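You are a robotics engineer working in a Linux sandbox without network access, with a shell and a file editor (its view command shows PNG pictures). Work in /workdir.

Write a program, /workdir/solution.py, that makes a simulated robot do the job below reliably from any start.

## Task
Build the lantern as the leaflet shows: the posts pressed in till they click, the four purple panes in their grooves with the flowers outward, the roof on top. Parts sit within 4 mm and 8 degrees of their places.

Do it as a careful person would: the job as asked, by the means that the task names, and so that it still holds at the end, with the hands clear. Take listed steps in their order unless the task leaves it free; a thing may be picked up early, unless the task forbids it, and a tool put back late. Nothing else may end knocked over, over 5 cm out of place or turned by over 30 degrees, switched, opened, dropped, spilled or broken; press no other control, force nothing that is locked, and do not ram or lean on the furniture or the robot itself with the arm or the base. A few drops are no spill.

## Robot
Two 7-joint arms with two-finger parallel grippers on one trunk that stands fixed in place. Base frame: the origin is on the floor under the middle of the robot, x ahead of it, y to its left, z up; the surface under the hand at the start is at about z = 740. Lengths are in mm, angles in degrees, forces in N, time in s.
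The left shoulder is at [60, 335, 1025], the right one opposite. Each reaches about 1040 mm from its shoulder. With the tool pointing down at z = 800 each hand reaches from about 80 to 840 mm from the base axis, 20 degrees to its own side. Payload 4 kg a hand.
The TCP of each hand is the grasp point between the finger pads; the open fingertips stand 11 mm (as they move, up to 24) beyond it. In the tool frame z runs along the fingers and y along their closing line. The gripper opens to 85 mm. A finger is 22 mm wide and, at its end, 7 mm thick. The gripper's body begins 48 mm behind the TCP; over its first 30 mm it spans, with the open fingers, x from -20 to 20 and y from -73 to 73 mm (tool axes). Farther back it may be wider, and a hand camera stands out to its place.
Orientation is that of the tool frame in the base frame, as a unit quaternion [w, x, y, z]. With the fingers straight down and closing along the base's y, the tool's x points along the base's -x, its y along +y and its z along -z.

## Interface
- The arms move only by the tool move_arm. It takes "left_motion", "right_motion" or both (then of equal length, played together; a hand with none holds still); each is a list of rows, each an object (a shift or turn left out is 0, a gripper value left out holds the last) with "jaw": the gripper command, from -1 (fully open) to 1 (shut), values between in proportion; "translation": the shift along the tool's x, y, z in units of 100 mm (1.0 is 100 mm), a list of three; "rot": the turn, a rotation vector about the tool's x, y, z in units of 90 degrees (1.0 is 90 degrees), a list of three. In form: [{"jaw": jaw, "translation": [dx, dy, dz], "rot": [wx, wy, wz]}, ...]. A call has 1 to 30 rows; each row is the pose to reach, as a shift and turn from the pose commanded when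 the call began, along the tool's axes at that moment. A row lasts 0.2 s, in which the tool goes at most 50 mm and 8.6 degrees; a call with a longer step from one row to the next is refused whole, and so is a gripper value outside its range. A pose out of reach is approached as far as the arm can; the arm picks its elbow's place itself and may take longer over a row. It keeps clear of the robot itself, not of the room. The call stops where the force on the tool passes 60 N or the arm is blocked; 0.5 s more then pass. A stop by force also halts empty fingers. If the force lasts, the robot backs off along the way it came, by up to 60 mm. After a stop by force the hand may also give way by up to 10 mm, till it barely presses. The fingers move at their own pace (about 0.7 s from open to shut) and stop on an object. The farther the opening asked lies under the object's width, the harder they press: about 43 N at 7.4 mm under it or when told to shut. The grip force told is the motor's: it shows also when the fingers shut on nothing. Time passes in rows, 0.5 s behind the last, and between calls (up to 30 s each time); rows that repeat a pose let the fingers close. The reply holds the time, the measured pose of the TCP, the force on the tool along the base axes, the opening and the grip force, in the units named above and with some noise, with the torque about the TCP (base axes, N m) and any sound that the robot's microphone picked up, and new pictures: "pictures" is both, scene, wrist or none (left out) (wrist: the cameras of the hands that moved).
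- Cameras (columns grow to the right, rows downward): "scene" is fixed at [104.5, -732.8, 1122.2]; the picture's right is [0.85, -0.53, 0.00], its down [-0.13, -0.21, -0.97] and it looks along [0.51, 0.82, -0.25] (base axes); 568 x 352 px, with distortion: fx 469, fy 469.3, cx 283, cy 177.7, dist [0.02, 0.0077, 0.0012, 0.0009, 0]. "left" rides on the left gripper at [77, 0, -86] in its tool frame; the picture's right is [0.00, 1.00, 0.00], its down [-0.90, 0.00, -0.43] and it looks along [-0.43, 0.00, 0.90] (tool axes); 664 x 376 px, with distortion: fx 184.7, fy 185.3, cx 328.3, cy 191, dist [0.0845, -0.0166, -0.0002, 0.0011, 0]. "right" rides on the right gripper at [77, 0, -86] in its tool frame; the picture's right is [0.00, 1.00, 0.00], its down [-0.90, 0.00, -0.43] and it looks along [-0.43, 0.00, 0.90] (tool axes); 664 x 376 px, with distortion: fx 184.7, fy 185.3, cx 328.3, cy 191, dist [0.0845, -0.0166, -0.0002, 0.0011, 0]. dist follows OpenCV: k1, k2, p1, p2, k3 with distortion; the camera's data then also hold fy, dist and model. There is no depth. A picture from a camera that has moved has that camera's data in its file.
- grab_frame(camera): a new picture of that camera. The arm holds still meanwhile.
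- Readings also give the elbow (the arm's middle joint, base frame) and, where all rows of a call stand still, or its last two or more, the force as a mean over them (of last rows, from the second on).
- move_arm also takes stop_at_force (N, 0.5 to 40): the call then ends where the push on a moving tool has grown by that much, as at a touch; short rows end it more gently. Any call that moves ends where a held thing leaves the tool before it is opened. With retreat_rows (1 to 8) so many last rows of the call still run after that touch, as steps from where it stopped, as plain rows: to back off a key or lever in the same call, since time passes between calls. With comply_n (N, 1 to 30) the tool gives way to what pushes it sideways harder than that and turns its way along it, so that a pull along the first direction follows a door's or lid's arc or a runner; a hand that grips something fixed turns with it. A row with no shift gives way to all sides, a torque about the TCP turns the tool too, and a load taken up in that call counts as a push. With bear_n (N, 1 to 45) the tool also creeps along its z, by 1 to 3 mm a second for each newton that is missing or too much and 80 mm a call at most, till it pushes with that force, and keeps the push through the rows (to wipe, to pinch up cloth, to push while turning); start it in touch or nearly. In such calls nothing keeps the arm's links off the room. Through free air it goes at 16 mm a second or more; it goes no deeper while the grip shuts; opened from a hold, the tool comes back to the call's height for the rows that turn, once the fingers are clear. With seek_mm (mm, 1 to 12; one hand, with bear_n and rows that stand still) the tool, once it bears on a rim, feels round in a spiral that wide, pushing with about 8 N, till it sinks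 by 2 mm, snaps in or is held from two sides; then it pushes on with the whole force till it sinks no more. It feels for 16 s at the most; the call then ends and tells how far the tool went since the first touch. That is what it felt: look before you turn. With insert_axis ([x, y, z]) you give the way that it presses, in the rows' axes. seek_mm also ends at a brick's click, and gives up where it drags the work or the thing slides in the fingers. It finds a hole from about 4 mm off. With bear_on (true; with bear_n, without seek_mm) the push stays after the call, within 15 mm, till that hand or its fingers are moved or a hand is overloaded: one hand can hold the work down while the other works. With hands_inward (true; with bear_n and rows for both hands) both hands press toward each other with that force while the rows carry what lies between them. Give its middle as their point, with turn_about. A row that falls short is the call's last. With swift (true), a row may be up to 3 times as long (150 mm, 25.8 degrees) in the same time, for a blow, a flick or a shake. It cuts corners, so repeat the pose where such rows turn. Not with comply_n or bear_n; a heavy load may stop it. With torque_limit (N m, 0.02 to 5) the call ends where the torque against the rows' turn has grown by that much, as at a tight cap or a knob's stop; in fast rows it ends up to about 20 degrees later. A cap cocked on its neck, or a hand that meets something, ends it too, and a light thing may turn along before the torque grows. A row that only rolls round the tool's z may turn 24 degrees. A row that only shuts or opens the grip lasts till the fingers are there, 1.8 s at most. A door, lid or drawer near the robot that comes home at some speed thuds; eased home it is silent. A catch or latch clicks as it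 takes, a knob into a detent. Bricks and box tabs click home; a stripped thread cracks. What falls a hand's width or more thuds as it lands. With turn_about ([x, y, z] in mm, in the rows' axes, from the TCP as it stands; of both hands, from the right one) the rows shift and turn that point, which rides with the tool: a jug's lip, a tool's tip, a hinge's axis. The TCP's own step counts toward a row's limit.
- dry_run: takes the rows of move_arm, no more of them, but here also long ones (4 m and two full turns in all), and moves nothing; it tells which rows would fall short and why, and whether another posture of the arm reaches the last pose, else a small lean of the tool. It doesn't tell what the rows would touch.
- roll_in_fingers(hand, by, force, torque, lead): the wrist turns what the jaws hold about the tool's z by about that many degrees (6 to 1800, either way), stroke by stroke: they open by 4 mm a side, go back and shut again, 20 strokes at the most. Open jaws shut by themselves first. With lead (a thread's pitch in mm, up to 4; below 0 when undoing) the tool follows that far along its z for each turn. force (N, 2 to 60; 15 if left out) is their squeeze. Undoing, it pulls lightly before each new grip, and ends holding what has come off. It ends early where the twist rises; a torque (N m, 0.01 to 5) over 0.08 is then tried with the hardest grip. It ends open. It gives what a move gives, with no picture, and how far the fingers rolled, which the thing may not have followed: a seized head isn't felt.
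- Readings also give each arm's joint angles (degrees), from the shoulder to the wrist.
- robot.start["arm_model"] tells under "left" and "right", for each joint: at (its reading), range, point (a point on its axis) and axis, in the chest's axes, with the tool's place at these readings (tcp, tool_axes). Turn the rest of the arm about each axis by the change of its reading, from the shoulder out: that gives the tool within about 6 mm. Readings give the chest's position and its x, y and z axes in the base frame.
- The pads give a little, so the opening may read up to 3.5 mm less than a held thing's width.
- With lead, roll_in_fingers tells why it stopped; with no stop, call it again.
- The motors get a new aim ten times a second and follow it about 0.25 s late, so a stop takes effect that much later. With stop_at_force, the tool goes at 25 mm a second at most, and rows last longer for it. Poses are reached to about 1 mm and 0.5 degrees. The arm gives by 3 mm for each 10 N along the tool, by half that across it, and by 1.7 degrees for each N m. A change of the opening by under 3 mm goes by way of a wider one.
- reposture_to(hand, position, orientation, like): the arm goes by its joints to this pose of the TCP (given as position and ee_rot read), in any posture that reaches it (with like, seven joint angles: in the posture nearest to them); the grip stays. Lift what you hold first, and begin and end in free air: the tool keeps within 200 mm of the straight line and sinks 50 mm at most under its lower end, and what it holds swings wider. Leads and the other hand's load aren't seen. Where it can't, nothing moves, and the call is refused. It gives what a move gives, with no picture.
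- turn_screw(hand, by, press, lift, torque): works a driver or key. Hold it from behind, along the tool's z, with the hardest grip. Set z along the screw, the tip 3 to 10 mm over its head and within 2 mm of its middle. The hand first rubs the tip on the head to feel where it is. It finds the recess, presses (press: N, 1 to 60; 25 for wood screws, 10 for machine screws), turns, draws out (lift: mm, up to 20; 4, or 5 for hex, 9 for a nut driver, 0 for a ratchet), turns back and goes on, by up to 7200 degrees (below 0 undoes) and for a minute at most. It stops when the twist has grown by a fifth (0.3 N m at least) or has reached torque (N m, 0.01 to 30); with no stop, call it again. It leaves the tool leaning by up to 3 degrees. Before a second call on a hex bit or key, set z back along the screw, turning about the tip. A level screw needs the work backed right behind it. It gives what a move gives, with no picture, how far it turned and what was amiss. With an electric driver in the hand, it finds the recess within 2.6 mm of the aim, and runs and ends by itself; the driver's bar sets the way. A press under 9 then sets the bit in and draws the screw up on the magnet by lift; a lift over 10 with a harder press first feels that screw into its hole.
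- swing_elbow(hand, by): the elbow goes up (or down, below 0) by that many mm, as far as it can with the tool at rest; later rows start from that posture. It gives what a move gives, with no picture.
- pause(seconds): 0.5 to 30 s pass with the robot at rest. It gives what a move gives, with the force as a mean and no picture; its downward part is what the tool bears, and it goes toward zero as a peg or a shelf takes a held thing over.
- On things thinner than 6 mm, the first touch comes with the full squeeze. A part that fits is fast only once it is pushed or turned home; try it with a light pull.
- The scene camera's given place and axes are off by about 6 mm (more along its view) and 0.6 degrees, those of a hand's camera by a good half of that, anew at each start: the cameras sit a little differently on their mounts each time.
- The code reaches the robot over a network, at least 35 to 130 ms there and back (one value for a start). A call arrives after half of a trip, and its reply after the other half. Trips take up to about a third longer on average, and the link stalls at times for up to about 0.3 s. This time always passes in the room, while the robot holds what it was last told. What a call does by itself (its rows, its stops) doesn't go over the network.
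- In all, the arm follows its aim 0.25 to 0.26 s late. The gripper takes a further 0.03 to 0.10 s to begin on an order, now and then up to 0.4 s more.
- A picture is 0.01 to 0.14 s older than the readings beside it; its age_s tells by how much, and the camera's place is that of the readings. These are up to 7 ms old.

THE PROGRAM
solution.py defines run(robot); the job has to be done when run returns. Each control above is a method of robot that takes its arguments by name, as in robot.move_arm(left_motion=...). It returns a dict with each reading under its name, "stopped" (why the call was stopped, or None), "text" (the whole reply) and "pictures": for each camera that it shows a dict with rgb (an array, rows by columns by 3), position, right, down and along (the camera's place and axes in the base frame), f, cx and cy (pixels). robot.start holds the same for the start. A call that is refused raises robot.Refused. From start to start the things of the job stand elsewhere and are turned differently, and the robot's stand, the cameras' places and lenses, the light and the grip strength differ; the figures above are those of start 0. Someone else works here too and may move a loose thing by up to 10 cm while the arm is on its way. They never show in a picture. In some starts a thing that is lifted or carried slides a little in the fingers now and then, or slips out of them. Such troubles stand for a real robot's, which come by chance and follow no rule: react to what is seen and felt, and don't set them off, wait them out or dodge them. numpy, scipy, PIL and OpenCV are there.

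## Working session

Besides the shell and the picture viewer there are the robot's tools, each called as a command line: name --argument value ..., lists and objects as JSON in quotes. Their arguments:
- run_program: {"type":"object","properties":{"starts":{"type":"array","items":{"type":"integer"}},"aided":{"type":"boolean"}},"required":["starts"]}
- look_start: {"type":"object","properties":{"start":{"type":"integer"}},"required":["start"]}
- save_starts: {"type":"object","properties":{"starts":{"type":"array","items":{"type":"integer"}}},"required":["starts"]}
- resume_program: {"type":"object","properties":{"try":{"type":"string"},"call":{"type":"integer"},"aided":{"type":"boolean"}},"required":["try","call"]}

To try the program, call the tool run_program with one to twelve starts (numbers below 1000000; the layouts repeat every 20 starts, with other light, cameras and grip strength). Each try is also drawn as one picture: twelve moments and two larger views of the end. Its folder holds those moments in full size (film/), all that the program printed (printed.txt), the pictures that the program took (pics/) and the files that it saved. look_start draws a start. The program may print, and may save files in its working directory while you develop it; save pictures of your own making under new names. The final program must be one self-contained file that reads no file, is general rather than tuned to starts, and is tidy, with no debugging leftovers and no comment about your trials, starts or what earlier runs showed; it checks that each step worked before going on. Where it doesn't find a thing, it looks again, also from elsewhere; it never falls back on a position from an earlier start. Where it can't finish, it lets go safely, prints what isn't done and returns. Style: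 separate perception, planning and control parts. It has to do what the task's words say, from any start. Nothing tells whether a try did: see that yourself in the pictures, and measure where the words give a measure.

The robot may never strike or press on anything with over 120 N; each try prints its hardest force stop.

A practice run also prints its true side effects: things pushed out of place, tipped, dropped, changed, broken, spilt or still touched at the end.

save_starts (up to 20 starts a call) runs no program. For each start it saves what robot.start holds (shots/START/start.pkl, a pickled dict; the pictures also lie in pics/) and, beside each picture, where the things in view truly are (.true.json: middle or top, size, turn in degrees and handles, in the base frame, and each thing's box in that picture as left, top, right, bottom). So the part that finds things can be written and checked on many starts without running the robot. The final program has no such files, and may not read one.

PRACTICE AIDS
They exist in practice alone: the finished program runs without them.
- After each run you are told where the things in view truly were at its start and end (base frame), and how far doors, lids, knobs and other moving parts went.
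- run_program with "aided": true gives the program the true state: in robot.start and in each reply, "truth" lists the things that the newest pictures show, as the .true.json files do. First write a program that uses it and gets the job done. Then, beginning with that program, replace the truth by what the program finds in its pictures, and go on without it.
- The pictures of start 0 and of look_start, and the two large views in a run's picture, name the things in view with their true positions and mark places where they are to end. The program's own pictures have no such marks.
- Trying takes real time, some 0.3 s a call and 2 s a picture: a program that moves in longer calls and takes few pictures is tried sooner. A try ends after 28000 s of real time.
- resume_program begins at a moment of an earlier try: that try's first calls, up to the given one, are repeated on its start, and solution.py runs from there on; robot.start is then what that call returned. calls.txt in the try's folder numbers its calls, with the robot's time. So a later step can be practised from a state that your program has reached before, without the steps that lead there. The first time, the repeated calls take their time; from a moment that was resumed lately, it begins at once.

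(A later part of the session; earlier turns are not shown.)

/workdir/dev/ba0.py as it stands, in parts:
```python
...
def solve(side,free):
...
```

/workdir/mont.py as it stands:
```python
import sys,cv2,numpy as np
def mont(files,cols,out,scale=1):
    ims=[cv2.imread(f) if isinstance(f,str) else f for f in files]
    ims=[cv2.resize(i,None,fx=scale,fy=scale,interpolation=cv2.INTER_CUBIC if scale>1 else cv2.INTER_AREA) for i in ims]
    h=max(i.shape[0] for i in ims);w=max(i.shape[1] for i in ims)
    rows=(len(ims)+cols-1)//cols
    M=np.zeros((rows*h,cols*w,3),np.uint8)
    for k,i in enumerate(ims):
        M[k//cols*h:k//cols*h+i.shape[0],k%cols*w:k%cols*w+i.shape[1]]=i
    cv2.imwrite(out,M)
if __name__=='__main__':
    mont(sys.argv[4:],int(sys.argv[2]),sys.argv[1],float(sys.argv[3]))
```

```bash
cd /workdir; mkdir -p src; cat > src/a_head.py <<'E'
"""Builds the lantern: posts, candle, shade, panes and roof, in the leaflet's order.

Lengths are in mm, angles in degrees, forces in N. The file has five parts:
geometry, the kit's dimensions, perception, planning and control; the job at
its end strings them together.
"""
import itertools
from collections import namedtuple

import cv2
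import numpy as np
from scipy import ndimage
from scipy.optimize import least_squares
from scipy.spatial.transform import Rotation

# =============================================================================
# Geometry
# =============================================================================

X, Y, Z = np.eye(3)


def unit(v):
    v = np.asarray(v, float)
    return v / np.maximum(np.linalg.norm(v, axis=-1, keepdims=True), 1e-9)


def rotation(vector):
    return Rotation.from_rotvec(vector, degrees=True).as_matrix()


def rotation_vector(matrix):
    return Rotation.from_matrix(matrix).as_rotvec(degrees=True)


def heading(v):
    return float(np.degrees(np.arctan2(v[1], v[0])))


def direction(angle):
    return rotation(angle * Z) @ X


def angle_between(a, b):
    return float(np.degrees(np.arccos(np.clip(unit(a) @ unit(b), -1, 1))))


def wrap(angle, period=360.0):
    return (angle + period / 2) % period - period / 2


class Pose:
    """A rigid placement: `a @ b` composes, `a(points)` maps points."""

    def __init__(self, t=(0, 0, 0), R=None):
        self.t = np.array(t, float)
        self.R = np.eye(3) if R is None else R

    def __matmul__(self, other):
        return Pose(self(other.t), self.R @ other.R)

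    def __call__(self, points):
        return np.asarray(points, float) @ self.R.T + self.t

    def inverse(self):
        return Pose(-self.R.T @ self.t, self.R.T)

    def shifted(self, offset):
        return Pose(self.t + offset, self.R)

    def nudged(self, step):
        """Shifted by step[:3] and turned by step[3:], in its own axes."""
        return self @ Pose(step[:3], rotation(step[3:]))

    def distance(self, other):
        return float(np.linalg.norm(self.t - other.t))

    def angle(self, other):
        return float(np.linalg.norm(rotation_vector(self.R.T @ other.R)))

    @property
    def yaw(self):
        return heading(self.R[:, 0])

    @property
    def tilt(self):
        return angle_between(self.R[:, 2], Z)


def upright(position, yaw=0.0):
    return Pose(position, rotation(yaw * Z))


def turn(vector):
    return Pose(R=rotation(vector))


def grid_in_box(low, high, step):
    axes = [np.linspace(a, b, max(2, int(np.ceil((b - a) / step)) + 1)) for a, b in zip(low, high)]
    return np.stack(np.meshgrid(*axes), -1).reshape(-1, 3)


def box_blocks(low, high, eye, points):
    """Which sight lines from the eye to the points pass through the box."""
    ray = points - eye
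    ray = np.where(np.abs(ray) < 1e-9, 1e-9, ray)
    a, b = (np.asarray(low) - eye) / ray, (np.asarray(high) - eye) / ray
    enter, leave = np.minimum(a, b).max(-1), np.maximum(a, b).min(-1)
    return (enter < leave) & (enter < 1) & (leave > 0)


# =============================================================================
# Dimensions
# =============================================================================

TABLE_Z = 740.0
BOARD_HEIGHT, BOARD_HALF = 8.0, (130.0, 160.0)

# Base: origin in the middle of its top face.
PLATE_HALF, BASE_HEIGHT = 80.0, 18.0
SOCKET_OFFSET, SOCKET_HALF = 64.7, 7.5
RING_RADIUS, RING_HEIGHT = 21.2, 5.0

# Post: origin in the middle of its top face, under the pin.
POST_HALF, POST_BODY, TENON_HALF, TENON_LENGTH = 9.0, 124.0, 5.0, 11.0
PIN_HEIGHT, MOUTH_HALF, MOUTH_DEPTH, CORE_HALF = 8.5, 3.2, 8.0, 4.0
POST_TOP_IN_HOLDER = 144.0

# Candle, shade and roof: origin in the middle of the underside.
CANDLE_RADIUS, CANDLE_HEIGHT, FLAME_TOP = 18.5, 20.5, 40.0
SHADE_RADIUS, SHADE_WALL, SHADE_HEIGHT = 26.2, 2.8, 60.0
ROOF_THICKNESS, ROOF_HOLE_HALF = 8.0, 3.7
KNOB_RADIUS, KNOB_FOOT, KNOB_TOP = 13.0, 22.0, 46.0

# Pane: origin in its middle, y out of the flowered face.
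PANE_RADIUS, PANE_THICKNESS, PANE_HOLE = 60.0, 1.2, 7.5
PANE_MIDDLE_IN_HOLDER = 72.0

# Hand, in the tool frame.
FULL_OPENING = 85.0
DOWN = np.diag([-1.0, 1.0, -1.0])
CAMERA_PLACE = np.array([76.9, 0.0, -86.3])
CAMERA_AXES = rotation(-25.5 * Y) @ np.column_stack([Y, -X, Z])


def fingertip(opening):
    """How far the fingertips stand beyond the TCP; they swing on 57 mm links."""
    return 24.3 - 57.0 + np.sqrt(57.0 ** 2 - (min(opening, FULL_OPENING) / 2 - 5.4) ** 2)


def finger_boxes(opening):
    """Boxes round the pads, links and palm."""
    half, tip = opening / 2, fingertip(opening)
    boxes = [((-21, -46, -80), (21, 46, -46))]
    for x, inner, outer, back, front in ((11.5, 0, 8, 18, -0.5), (11.5, 0, 15, 40, 16),
                                         (20, -4, 30, 72, 36)):
        for side in (-1, 1):
            y = sorted((side * max(half + inner, 0), side * (half + outer)))
            boxes.append(((-x, y[0], tip - back), (x, y[1], tip - front)))
    return boxes


def hand_boxes(opening):
    """The fingers with the knuckles, wrist and camera behind them."""
    return finger_boxes(opening) + [((-20, -73, -80), (20, 73, -48)),
                                    ((-62, -45, -200), (45, 45, -76)),
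                                    ((30, -25, -200), (105, 25, -72))]

E
cat > src/b_see.py <<'E'

# =============================================================================
# Perception: views
# =============================================================================

class View:
    """A picture of a hand's camera, with the tool's pose and opening at that time."""

    def __init__(self, picture, tcp, opening, mount):
        self.rgb = np.asarray(picture["rgb"], np.float32)
        self.focal = np.array([picture["f"], picture.get("fy", picture["f"])])
        self.centre = np.array([picture["cx"], picture["cy"]])
        self.distortion = np.asarray(picture.get("dist", np.zeros(5)), float)
        axes = np.column_stack([picture[k] for k in ("right", "down", "along")])
        self.tool = Pose(tcp, Rotation.from_matrix(axes).as_matrix() @ CAMERA_AXES.T)
        self.opening = opening
        self.mount = mount

    def camera(self, error=None):
        error = self.mount.error if error is None else error
        return self.tool @ Pose(CAMERA_PLACE, CAMERA_AXES).nudged(error)

    def project(self, points, error=None):
        q = self.camera(error).inverse()(points)
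        x, y = (np.clip(q[..., k] / np.maximum(q[..., 2], 1.0), -1.9, 1.9) for k in (0, 1))
        k1, k2, p1, p2, k3 = self.distortion
        r2 = x * x + y * y
        gain = 1 + r2 * (k1 + r2 * (k2 + r2 * k3))
        bent = np.stack([x * gain + 2 * p1 * x * y + p2 * (r2 + 2 * x * x),
                         y * gain + 2 * p2 * x * y + p1 * (r2 + 2 * y * y)], -1)
        return bent * self.focal + self.centre

    def shows(self, points, covers=()):
        """Which points lie in the picture, hidden neither by the fingers nor by covers."""
        camera, pixels = self.camera(), self.project(points)
        size = np.array(self.rgb.shape[1::-1])
        seen = np.all((pixels > 4) & (pixels < size - 5), -1)
        seen &= (points - camera.t) @ camera.R[:, 2] > 20
        for pose, boxes in [(self.tool, finger_boxes(self.opening)), *covers]:
            inverse = pose.inverse()
            eye, local = inverse(camera.t), inverse(points)
            for low, high in boxes:
                seen &= ~box_blocks(np.subtract(low, 1), np.add(high, 1), eye, local)
        return seen

    def sample(self, pixels, image=None):
        pixels = pixels.astype(np.float32)
        return cv2.remap(self.rgb if image is None else image, pixels[..., 0], pixels[..., 1],
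                         cv2.INTER_CUBIC, borderMode=cv2.BORDER_REPLICATE)


class Mount:
    """How far a hand's camera sits from its nominal place, in the camera's axes."""

    def __init__(self):
        self.error = np.zeros(6)


# =============================================================================
# Perception: what each part's edges look like
# =============================================================================

# An edge is a step from inside to outside in a mix of the colours, or a thin line.
DARK, BRIGHT, WHITE, AMBER, ANY_STEP, DARK_LINE, BRIGHT_LINE = range(7)
EDGE_COLOURS = np.array([[0, 1, 0], [-.5, -.5, 0], [0, -.3, -.7], [-.3, 0, .8], [0, 0, 0],
                         [.5, .5, 0], [-.5, -.5, 0]], np.float32)

Edges = namedtuple("Edges", "points tangents outward kinds")


def join(pieces):
    return Edges(*(np.concatenate(column) for column in zip(*pieces)))


def segment(a, b, outward, kind, step=3.0):
    a, b = np.array(a, float), np.array(b, float)
    count = max(2, int(np.linalg.norm(b - a) / step))
    points = a + np.outer((np.arange(count) + .5) / count, b - a)
    return Edges(points, np.tile(unit(b - a), (count, 1)), np.tile(unit(outward), (count, 1)),
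                 np.full(count, kind))


def circle(radius, z, kind, step=3.0, keep=None):
    angles = np.linspace(0, 2 * np.pi, int(2 * np.pi * radius / step), endpoint=False)
    radial = np.column_stack([np.cos(angles), np.sin(angles), 0 * angles])
    if keep is not None:
        radial = radial[keep(radial)]
    return Edges(radial * radius + z * Z, np.cross(Z, radial), radial, np.full(len(radial), kind))


def sides():
    """The outward and lengthwise directions of a square's four sides."""
    return [(direction(90 * k), direction(90 * k + 90)) for k in range(4)]


def square(middle, half, kind, step=3.0):
    return [segment(middle + half * out - .75 * half * along, middle + half * out + .75 * half * along,
                    out, kind, step) for out, along in sides()]


def prism_outline(eye, half, bottom, top, kind, step=3.0, ends=(-1, 1)):
    """The silhouette of a square prism about the z axis."""
    pieces = []
    for out, along in sides():
        facing = eye @ out > half
        for end in ends:
            z = top if end > 0 else bottom
            if facing != (end * (eye[2] - z) > 0):
                middle, reach = half * out + z * Z, .92 * half * along
                pieces.append(segment(middle - reach, middle + reach, out + end * Z, kind, step))
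        if facing != (eye @ along > half) and top - bottom > 30:
            corner = half * (out + along)
            pieces.append(segment(corner + bottom * Z, corner + top * Z, out + along, kind, step))
    return pieces


def cylinder_outline(eye, radius, bottom, top, kind, step=2.5, ends=(-1, 1)):
    """The silhouette of a cylinder about the z axis."""
    pieces = []
    for end in ends:
        z = top if end > 0 else bottom
        cap_facing = end * (eye[2] - z) > 0
        arc = circle(radius, z, kind, step, lambda radial: (radial @ eye > radius) != cap_facing)
        pieces.append(arc._replace(outward=arc.outward + end * Z))
    distance = np.hypot(eye[0], eye[1])
    if distance > radius + 15:
        for side in (-1, 1):
            out = direction(heading(eye) + side * np.degrees(np.arccos(radius / distance)))
            pieces.append(segment(radius * out + bottom * Z, radius * out + top * Z, out, kind, step))
    return pieces


def corners():
    return [SOCKET_OFFSET * (out + along) for out, along in sides()]


def base_edges(eye):
    pieces = prism_outline(eye, PLATE_HALF, -BASE_HEIGHT, 0, DARK)
    for corner in corners():
        pieces += square(corner, SOCKET_HALF, DARK)
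    return join(pieces)


def post_edges(eye):
    pieces = prism_outline(eye, POST_HALF, -POST_BODY, 0, ANY_STEP, 4.0, ends=(-1,))
    for out, along in sides():
        if unit(eye + POST_BODY / 2 * Z) @ out > .15:
            face = POST_HALF * out
            pieces.append(segment(face - (MOUTH_DEPTH + 3) * Z, face - (POST_BODY - 3) * Z,
                                  along, DARK_LINE, 4.0))
        for side in (-1, 1) if eye[2] > 20 else ():
            lip = side * MOUTH_HALF * along
            pieces.append(segment(lip + (CORE_HALF + .5) * out, lip + (POST_HALF - 1) * out,
                                  -side * along, BRIGHT, 1.1))
    return join(pieces)


def candle_edges(eye):
    return join(cylinder_outline(eye, CANDLE_RADIUS, 0, CANDLE_HEIGHT, WHITE, 1.5))


def shade_edges(eye):
    pieces = cylinder_outline(eye, SHADE_RADIUS, 0, SHADE_HEIGHT, AMBER)
    if eye[2] > SHADE_HEIGHT + 20:
        pieces.append(circle(SHADE_RADIUS - SHADE_WALL, SHADE_HEIGHT, DARK))
    return join(pieces)


def roof_edges(eye):
    pieces = prism_outline(eye, PLATE_HALF, 0, ROOF_THICKNESS, DARK)
    pieces += cylinder_outline(eye, KNOB_RADIUS, KNOB_FOOT + 8, KNOB_TOP, BRIGHT, ends=(1,))
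    for corner in corners():
        pieces += square(corner + ROOF_THICKNESS * Z, ROOF_HOLE_HALF, ANY_STEP, 2.5)
    return join(pieces)


def pane_edges(eye):
    face = np.sign(eye[1]) * PANE_THICKNESS / 2
    rim = circle(PANE_RADIUS - .3, face, DARK)
    stand_up = rotation(-90 * X)
    return Edges(*(column @ stand_up.T for column in rim[:3]), rim.kinds)


POST_BOXES = [((-POST_HALF, -POST_HALF, -POST_BODY), (POST_HALF, POST_HALF, 2))]


# =============================================================================
# Perception: fitting a part's edges to pictures
# =============================================================================

Fit = namedtuple("Fit", "pose support probes")
EDGE_THRESHOLD = .05
PROFILE_STEP = .5


class Probe:
    """The edge strength across each visible model edge of a part in one view."""

    def __init__(self, view, model, pose, reach, covers):
        edges = model(pose.inverse()(view.camera().t))
        world = pose(edges.points)
        seen = view.shows(world, covers)
        self.view, self.points, kinds, world = view, edges.points[seen], edges.kinds[seen], world[seen]
        self.pixels = view.project(world)
        along = unit(view.project(pose(self.points + .3 * edges.tangents[seen])) - self.pixels)
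        outward = view.project(pose(self.points + .3 * edges.outward[seen])) - self.pixels
        across = np.column_stack([along[:, 1], -along[:, 0]])
        self.across = across * np.where(np.sum(across * outward, 1) < 0, -1, 1)[:, None]
        self.offsets = np.arange(-reach, reach + .01, PROFILE_STEP)
        self.strength = np.zeros((len(world), len(self.offsets)))
        if len(world):
            self.strength = self._measure(along, kinds, reach)

    def _measure(self, along, kinds, reach):
        steps = np.arange(-reach - 2, reach + 2.01, PROFILE_STEP)
        line = self.pixels[:, None] + self.across[:, None] * steps[None, :, None]
        colour = sum(self.view.sample(line + k * along[:, None]) for k in (-1, 0, 1)) / 3
        mixed = np.einsum("nsc,nc->ns", colour, EDGE_COLOURS[kinds])
        step = mixed[:, 6:-2] - mixed[:, 2:-6]
        any_step = np.linalg.norm(colour[:, 6:-2] - colour[:, 2:-6], axis=2) * .6
        thin = (mixed[:, 8:] + mixed[:, :-8]) / 2 - mixed[:, 4:-4] - .3 * abs(mixed[:, 8:] - mixed[:, :-8])
        kind = kinds[:, None]
        response = np.where(kind == ANY_STEP, any_step, np.where(kind >= DARK_LINE, thin, step))
        return response / (colour.mean((1, 2))[:, None] + 30)

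    def moved(self, pose, error=None):
        """How far each edge lies across from where it was probed, were the part at pose."""
        return np.sum((self.view.project(pose(self.points), error) - self.pixels) * self.across, 1)

    def peaks(self):
        """The offset of the best edge near the middle of each profile, and whether there is one."""
        s = self.strength
        inner, rows = s[:, 1:-1], np.arange(len(s))
        is_peak = (inner >= s[:, :-2]) & (inner > s[:, 2:]) & (inner > EDGE_THRESHOLD)
        k = np.argmax(is_peak * inner / (1 + (self.offsets[1:-1] / 1.5) ** 2), 1) + 1
        a, b, c = s[rows, k - 1], s[rows, k], s[rows, k + 1]
        fraction = np.clip((a - c) / np.minimum(a - 2 * b + c, -1e-9) / 2, -1, 1)
        return self.offsets[k] + PROFILE_STEP * fraction, is_peak.any(1)


def edge_slopes(probes, guess, step):
    """How the edges move in the pictures with each of the pose's six freedoms."""
    return np.column_stack([
        np.concatenate([p.moved(guess.nudged(step + .1 * e)) for p in probes]) / .1 for e in np.eye(6)])


def search_pose(probes, guess, step, spread, random):
    """The nearby step of the pose that puts the most model edges on picture edges."""
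    slopes = edge_slopes(probes, guess, step)
    strength = np.vstack([np.clip(p.strength, 0, None) for p in probes])
    strength = strength / (strength + 4 * EDGE_THRESHOLD)
    rows, width = np.arange(len(strength)), strength.shape[1]
    mean, covariance = step, np.diag(spread ** 2)
    for blur in (4, 3, 2, 1.5, 1):
        smooth = np.pad(ndimage.gaussian_filter1d(strength, blur, axis=1), ((0, 0), (1, 1))) * blur ** .5
        trials = random.multivariate_normal(mean, covariance, 1500, method="cholesky")
        trials[0] = mean
        columns = np.rint((trials - step) @ slopes.T / PROFILE_STEP + (width + 1) / 2).astype(int)
        score = smooth[rows, np.clip(columns, 0, width + 1)].mean(1)
        score -= .002 * np.sum((trials / spread) ** 2, 1)
        best = trials[np.argsort(-score)[:30]]
        mean = best[:5].mean(0)
        covariance = 1.5 * np.cov(best.T) + np.diag((.03 * spread) ** 2)
    return mean


def fit(views, model, guess, spread, covers=(), reach=12):
    """Moves the guess till the model's edges lie on those of the pictures.

    The spread tells how far off the guess may be, along and about its own axes.
    The support is the share of the visible edges that were found in the end.
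    """
    spread, step = np.array(spread, float), np.zeros(6)
    probe = lambda pixels: [Probe(v, model, guess.nudged(step), pixels, covers) for v in views]
    if reach:
        probes = probe(reach)
        if sum(len(p.points) for p in probes) < 15:
            return Fit(guess, 0.0, probes)
        step = search_pose(probes, guess, step, spread, np.random.default_rng(0))
    for softness in (1.2, .8, .5, .5):
        probes = probe(3)
        offsets, found = (np.concatenate(c) for c in zip(*(p.peaks() for p in probes)))
        if len(found) < 15:
            return Fit(guess, 0.0, probes)
        slopes, change = edge_slopes(probes, guess, step), np.zeros(6)
        for _ in range(4):
            weights = found / (1 + ((offsets - slopes @ change) / softness) ** 2)
            change = np.linalg.solve((slopes.T * weights) @ slopes + np.diag(spread ** -2.0),
                                     (slopes.T * weights) @ offsets - step / spread ** 2)
        step = step + change
    return Fit(guess.nudged(step), float(np.mean(found & (abs(offsets - slopes @ change) < 1))), probes)


def calibrate(views, base):
    """Finds the camera's mount and the base's pose together, from views of the base.

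    Returns the base's fit and the least support that any one view gives it.
    """
    mount = views[0].mount
    spread = np.array([20, 20, 1.5, .01, .01, 10, 5, 5, 5, .5, .5, .5])
    fits = [fit([v], base_edges, base, (6, 6, 4, .3, .3, 3), reach=14) for v in views]
    state = np.r_[np.zeros(6), mount.error]
    probes = [f.probes[0] for f in fits if f.support > .4]
    for _ in range(3 if probes else 0):
        targets = [p.peaks() for p in probes]

        def misfit(x):
            pose = base.nudged(x[:6])
            return np.concatenate([(p.moved(pose, x[6:]) - offsets)[found]
                                   for p, (offsets, found) in zip(probes, targets)] + [x / spread])

        state = least_squares(misfit, state, loss="soft_l1", f_scale=.4, max_nfev=25).x
        mount.error = state[6:]
        probes = [Probe(v, base_edges, base.nudged(state[:6]), 3, ()) for v in views]
    supports = [np.mean(found & (abs(offsets) < 1)) if len(found) else 0.0
                for offsets, found in (p.peaks() for p in probes)]
    return base.nudged(state[:6]), supports

E
cat > dev/off.py <<'E'
import sys,pickle,glob,json,time
sys.path.insert(0,'/workdir')
from mont import mont
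def load_src(*names):
    src=''.join(open(f'/workdir/src/{n}.py').read() for n in names)
    exec(compile(src,'src','exec'),globals())
def draw(view,fits,scale=2,crop=None):
    im=cv2.resize(view.rgb[...,::-1].astype(np.uint8),None,fx=scale,fy=scale,interpolation=cv2.INTER_CUBIC)
    pts=[]
    for f in fits:
        for p in f.probes:
            if p.view is view and len(p.points):
                off,fd=p.peaks();px=view.project(f.pose(p.points));pts.append(px)
                for q,o,g in zip(px,off,fd):
                    cv2.circle(im,tuple(int(v) for v in np.rint(((q+.5)*scale-.5)*8)),8,(0,255,0) if g and abs(o)<1 else (255,0,255),-1,cv2.LINE_AA,3)
    if crop and pts:
        c=(np.vstack(pts).min(0)+np.vstack(pts).max(0))/2*scale
        im=cv2.getRectSubPix(im,(crop,crop),tuple(np.rint(c).astype(float)))
    return im
def P(p): return f'{np.round(p.t,1)} yaw {p.yaw:.1f} tilt {p.tilt:.1f}'
E
cat > dev/t1.py <<'E'
import off; off.load_src('a_head','b_see'); from off import *
np.set_printoptions(precision=2,suppress=True,linewidth=200)
L=pickle.load(open('runs/005_start0/log.pkl','rb'))
M={}
for side in('left','right'):
    M[side]=m=Mount()
    V=[View(o['pictures'][s],o[s+'_position'],85,m) for t,s,o in L if s==side]
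    t=time.process_time();b,s=calibrate(V,upright([540,16,758],-47));print(side,P(b),m.error,np.array(s),time.process_time()-t)
    for v in V[:5]:
        t=time.process_time();f=fit([v],base_edges,b.nudged(np.array([5,-4,0,0,0,4.])),(6,6,.2,.05,.05,4));print('  ',P(f.pose),round(f.support,2),round(time.process_time()-t,2))
L=pickle.load(open('runs/004_start0/log.pkl','rb'))
def g(tag):
    out=[]
    for t,s,o in L:
        if t==tag:
            p=o['pictures'][s];v=View(p,[0,0,0],85,M[s]);v.tool.t=p['position']-v.tool.R@CAMERA_PLACE;out.append(v)
    return out
ims=[]
for name,model,guess,sp,vs in [('post',post_edges,upright([402,299,884],-4),(4,4,1,.5,.5,5),g('post')),('post',post_edges,upright([486,366,884],-4),(4,4,1,.5,.5,5),g('post')[:2]),
   ('candle',candle_edges,upright([385,107,740]),(5,5,3,5,5,.01),g('candle')+g('post')[:1]),('shade',shade_edges,upright([614,488,748]),(5,5,3,5,5,.01),g('shade')+g('post')[:1]),
   ('roof',roof_edges,upright([646,264,748],-8),(5,5,3,2,2,4),g('roof')[:2]+g('post')[3:]),('pane',pane_edges,upright([436,-233,812],-95),(4,4,1,1,.01,4),g('pane')[:2])]:
    for v in vs:
        f=fit([v],model,guess,sp);print(name,P(f.pose),round(f.support,2),len(f.probes[0].points));ims.append(draw(v,[f],2,330))
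    f=fit(vs,model,guess,sp);print(name,'all',P(f.pose),round(f.support,2))
mont(ims,6,'v/a.png',.9)
E
timeout 300 python3 dev/t1.py
```

```text
left [542.3  14.  756.9] yaw -48.5 tilt 0.0 [-0.02  0.76 -2.82 -0.23  0.1  -0.46] [0.93 0.96 0.97 0.99 0.79 0.84 0.84 0.81 0.97 0.84] 2.238859112
   [542.2  13.7 756.9] yaw -48.5 tilt 0.0 0.93 0.11
   [542.3  14.  756.7] yaw -48.5 tilt 0.0 0.97 0.08
   [542.3  14.1 756.9] yaw -48.6 tilt 0.0 0.99 0.07
   [542.2  13.8 756.9] yaw -48.5 tilt 0.0 0.97 0.08
   [542.3  14.1 756.9] yaw -48.6 tilt 0.0 0.8 0.09
right [542.3  13.9 756.7] yaw -49.3 tilt 0.0 [ 4.32  1.87  4.06 -0.37  0.02  0.19] [0.93 0.97 0.89 0.83 0.66 0.8  0.9  0.9  0.99 0.98] 1.978146952
   [542.3  13.7 756.7] yaw -49.2 tilt 0.0 0.93 0.09
   [542.3  13.9 756.6] yaw -49.3 tilt 0.0 0.97 0.08
   [542.3  13.8 756.7] yaw -49.3 tilt 0.0 0.91 0.07
   [542.3  13.9 756.8] yaw -49.3 tilt 0.0 0.83 0.07
   [542.3  13.9 756.9] yaw -49.4 tilt 0.0 0.7 0.09
post [405.3 296.8 884.2] yaw -6.5 tilt 0.0 1.0 24
post [405.3 296.5 884.1] yaw -6.1 tilt 0.2 0.99 117
post [405.1 296.7 883.8] yaw -6.1 tilt 0.1 0.87 121
post [405.  296.4 883.8] yaw -7.6 tilt 0.2 0.9 117
post all [405.2 296.6 884.1] yaw -6.2 tilt 0.1 0.92
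post [488.7 363.  883.8] yaw -5.7 tilt 0.2 0.94 142
post [488.8 362.7 884.1] yaw -5.4 tilt 0.0 0.92 91
post all [488.3 362.7 884.3] yaw -5.7 tilt 0.2 0.93
candle [382.3 109.5 738.8] yaw 0.0 tilt 0.7 1.0 66
candle [383.9 110.3 738.8] yaw -0.0 tilt 1.3 0.96 103
candle [383.5 106.5 735.6] yaw -0.1 tilt 4.2 0.85 103
candle all [383.3 110.2 740.1] yaw -0.0 tilt 2.4 0.75
shade [610.2 489.6 747.3] yaw -0.0 tilt 1.0 0.9 114
shade [612.  490.5 745.5] yaw 0.0 tilt 0.6 0.91 140
shade [612.4 492.7 745.6] yaw 0.0 tilt 1.0 0.94 94
shade all [610.4 491.  747.7] yaw -0.0 tilt 0.4 0.82
roof [643.7 265.8 746.1] yaw -4.9 tilt 0.6 0.85 213
roof [643.1 268.3 747. ] yaw -4.9 tilt 0.7 0.79 237
roof [644.3 267.3 745.7] yaw -4.9 tilt 0.3 0.82 257
roof all [643.4 266.9 746.3] yaw -5.1 tilt 0.4 0.74
pane [ 434.3 -230.2  810.5] yaw -98.1 tilt 0.4 0.89 125
pane [ 434.3 -230.2  810.3] yaw -98.1 tilt 0.2 0.94 125
pane all [ 434.4 -230.2  810.1] yaw -98.1 tilt 0.2 0.92
```

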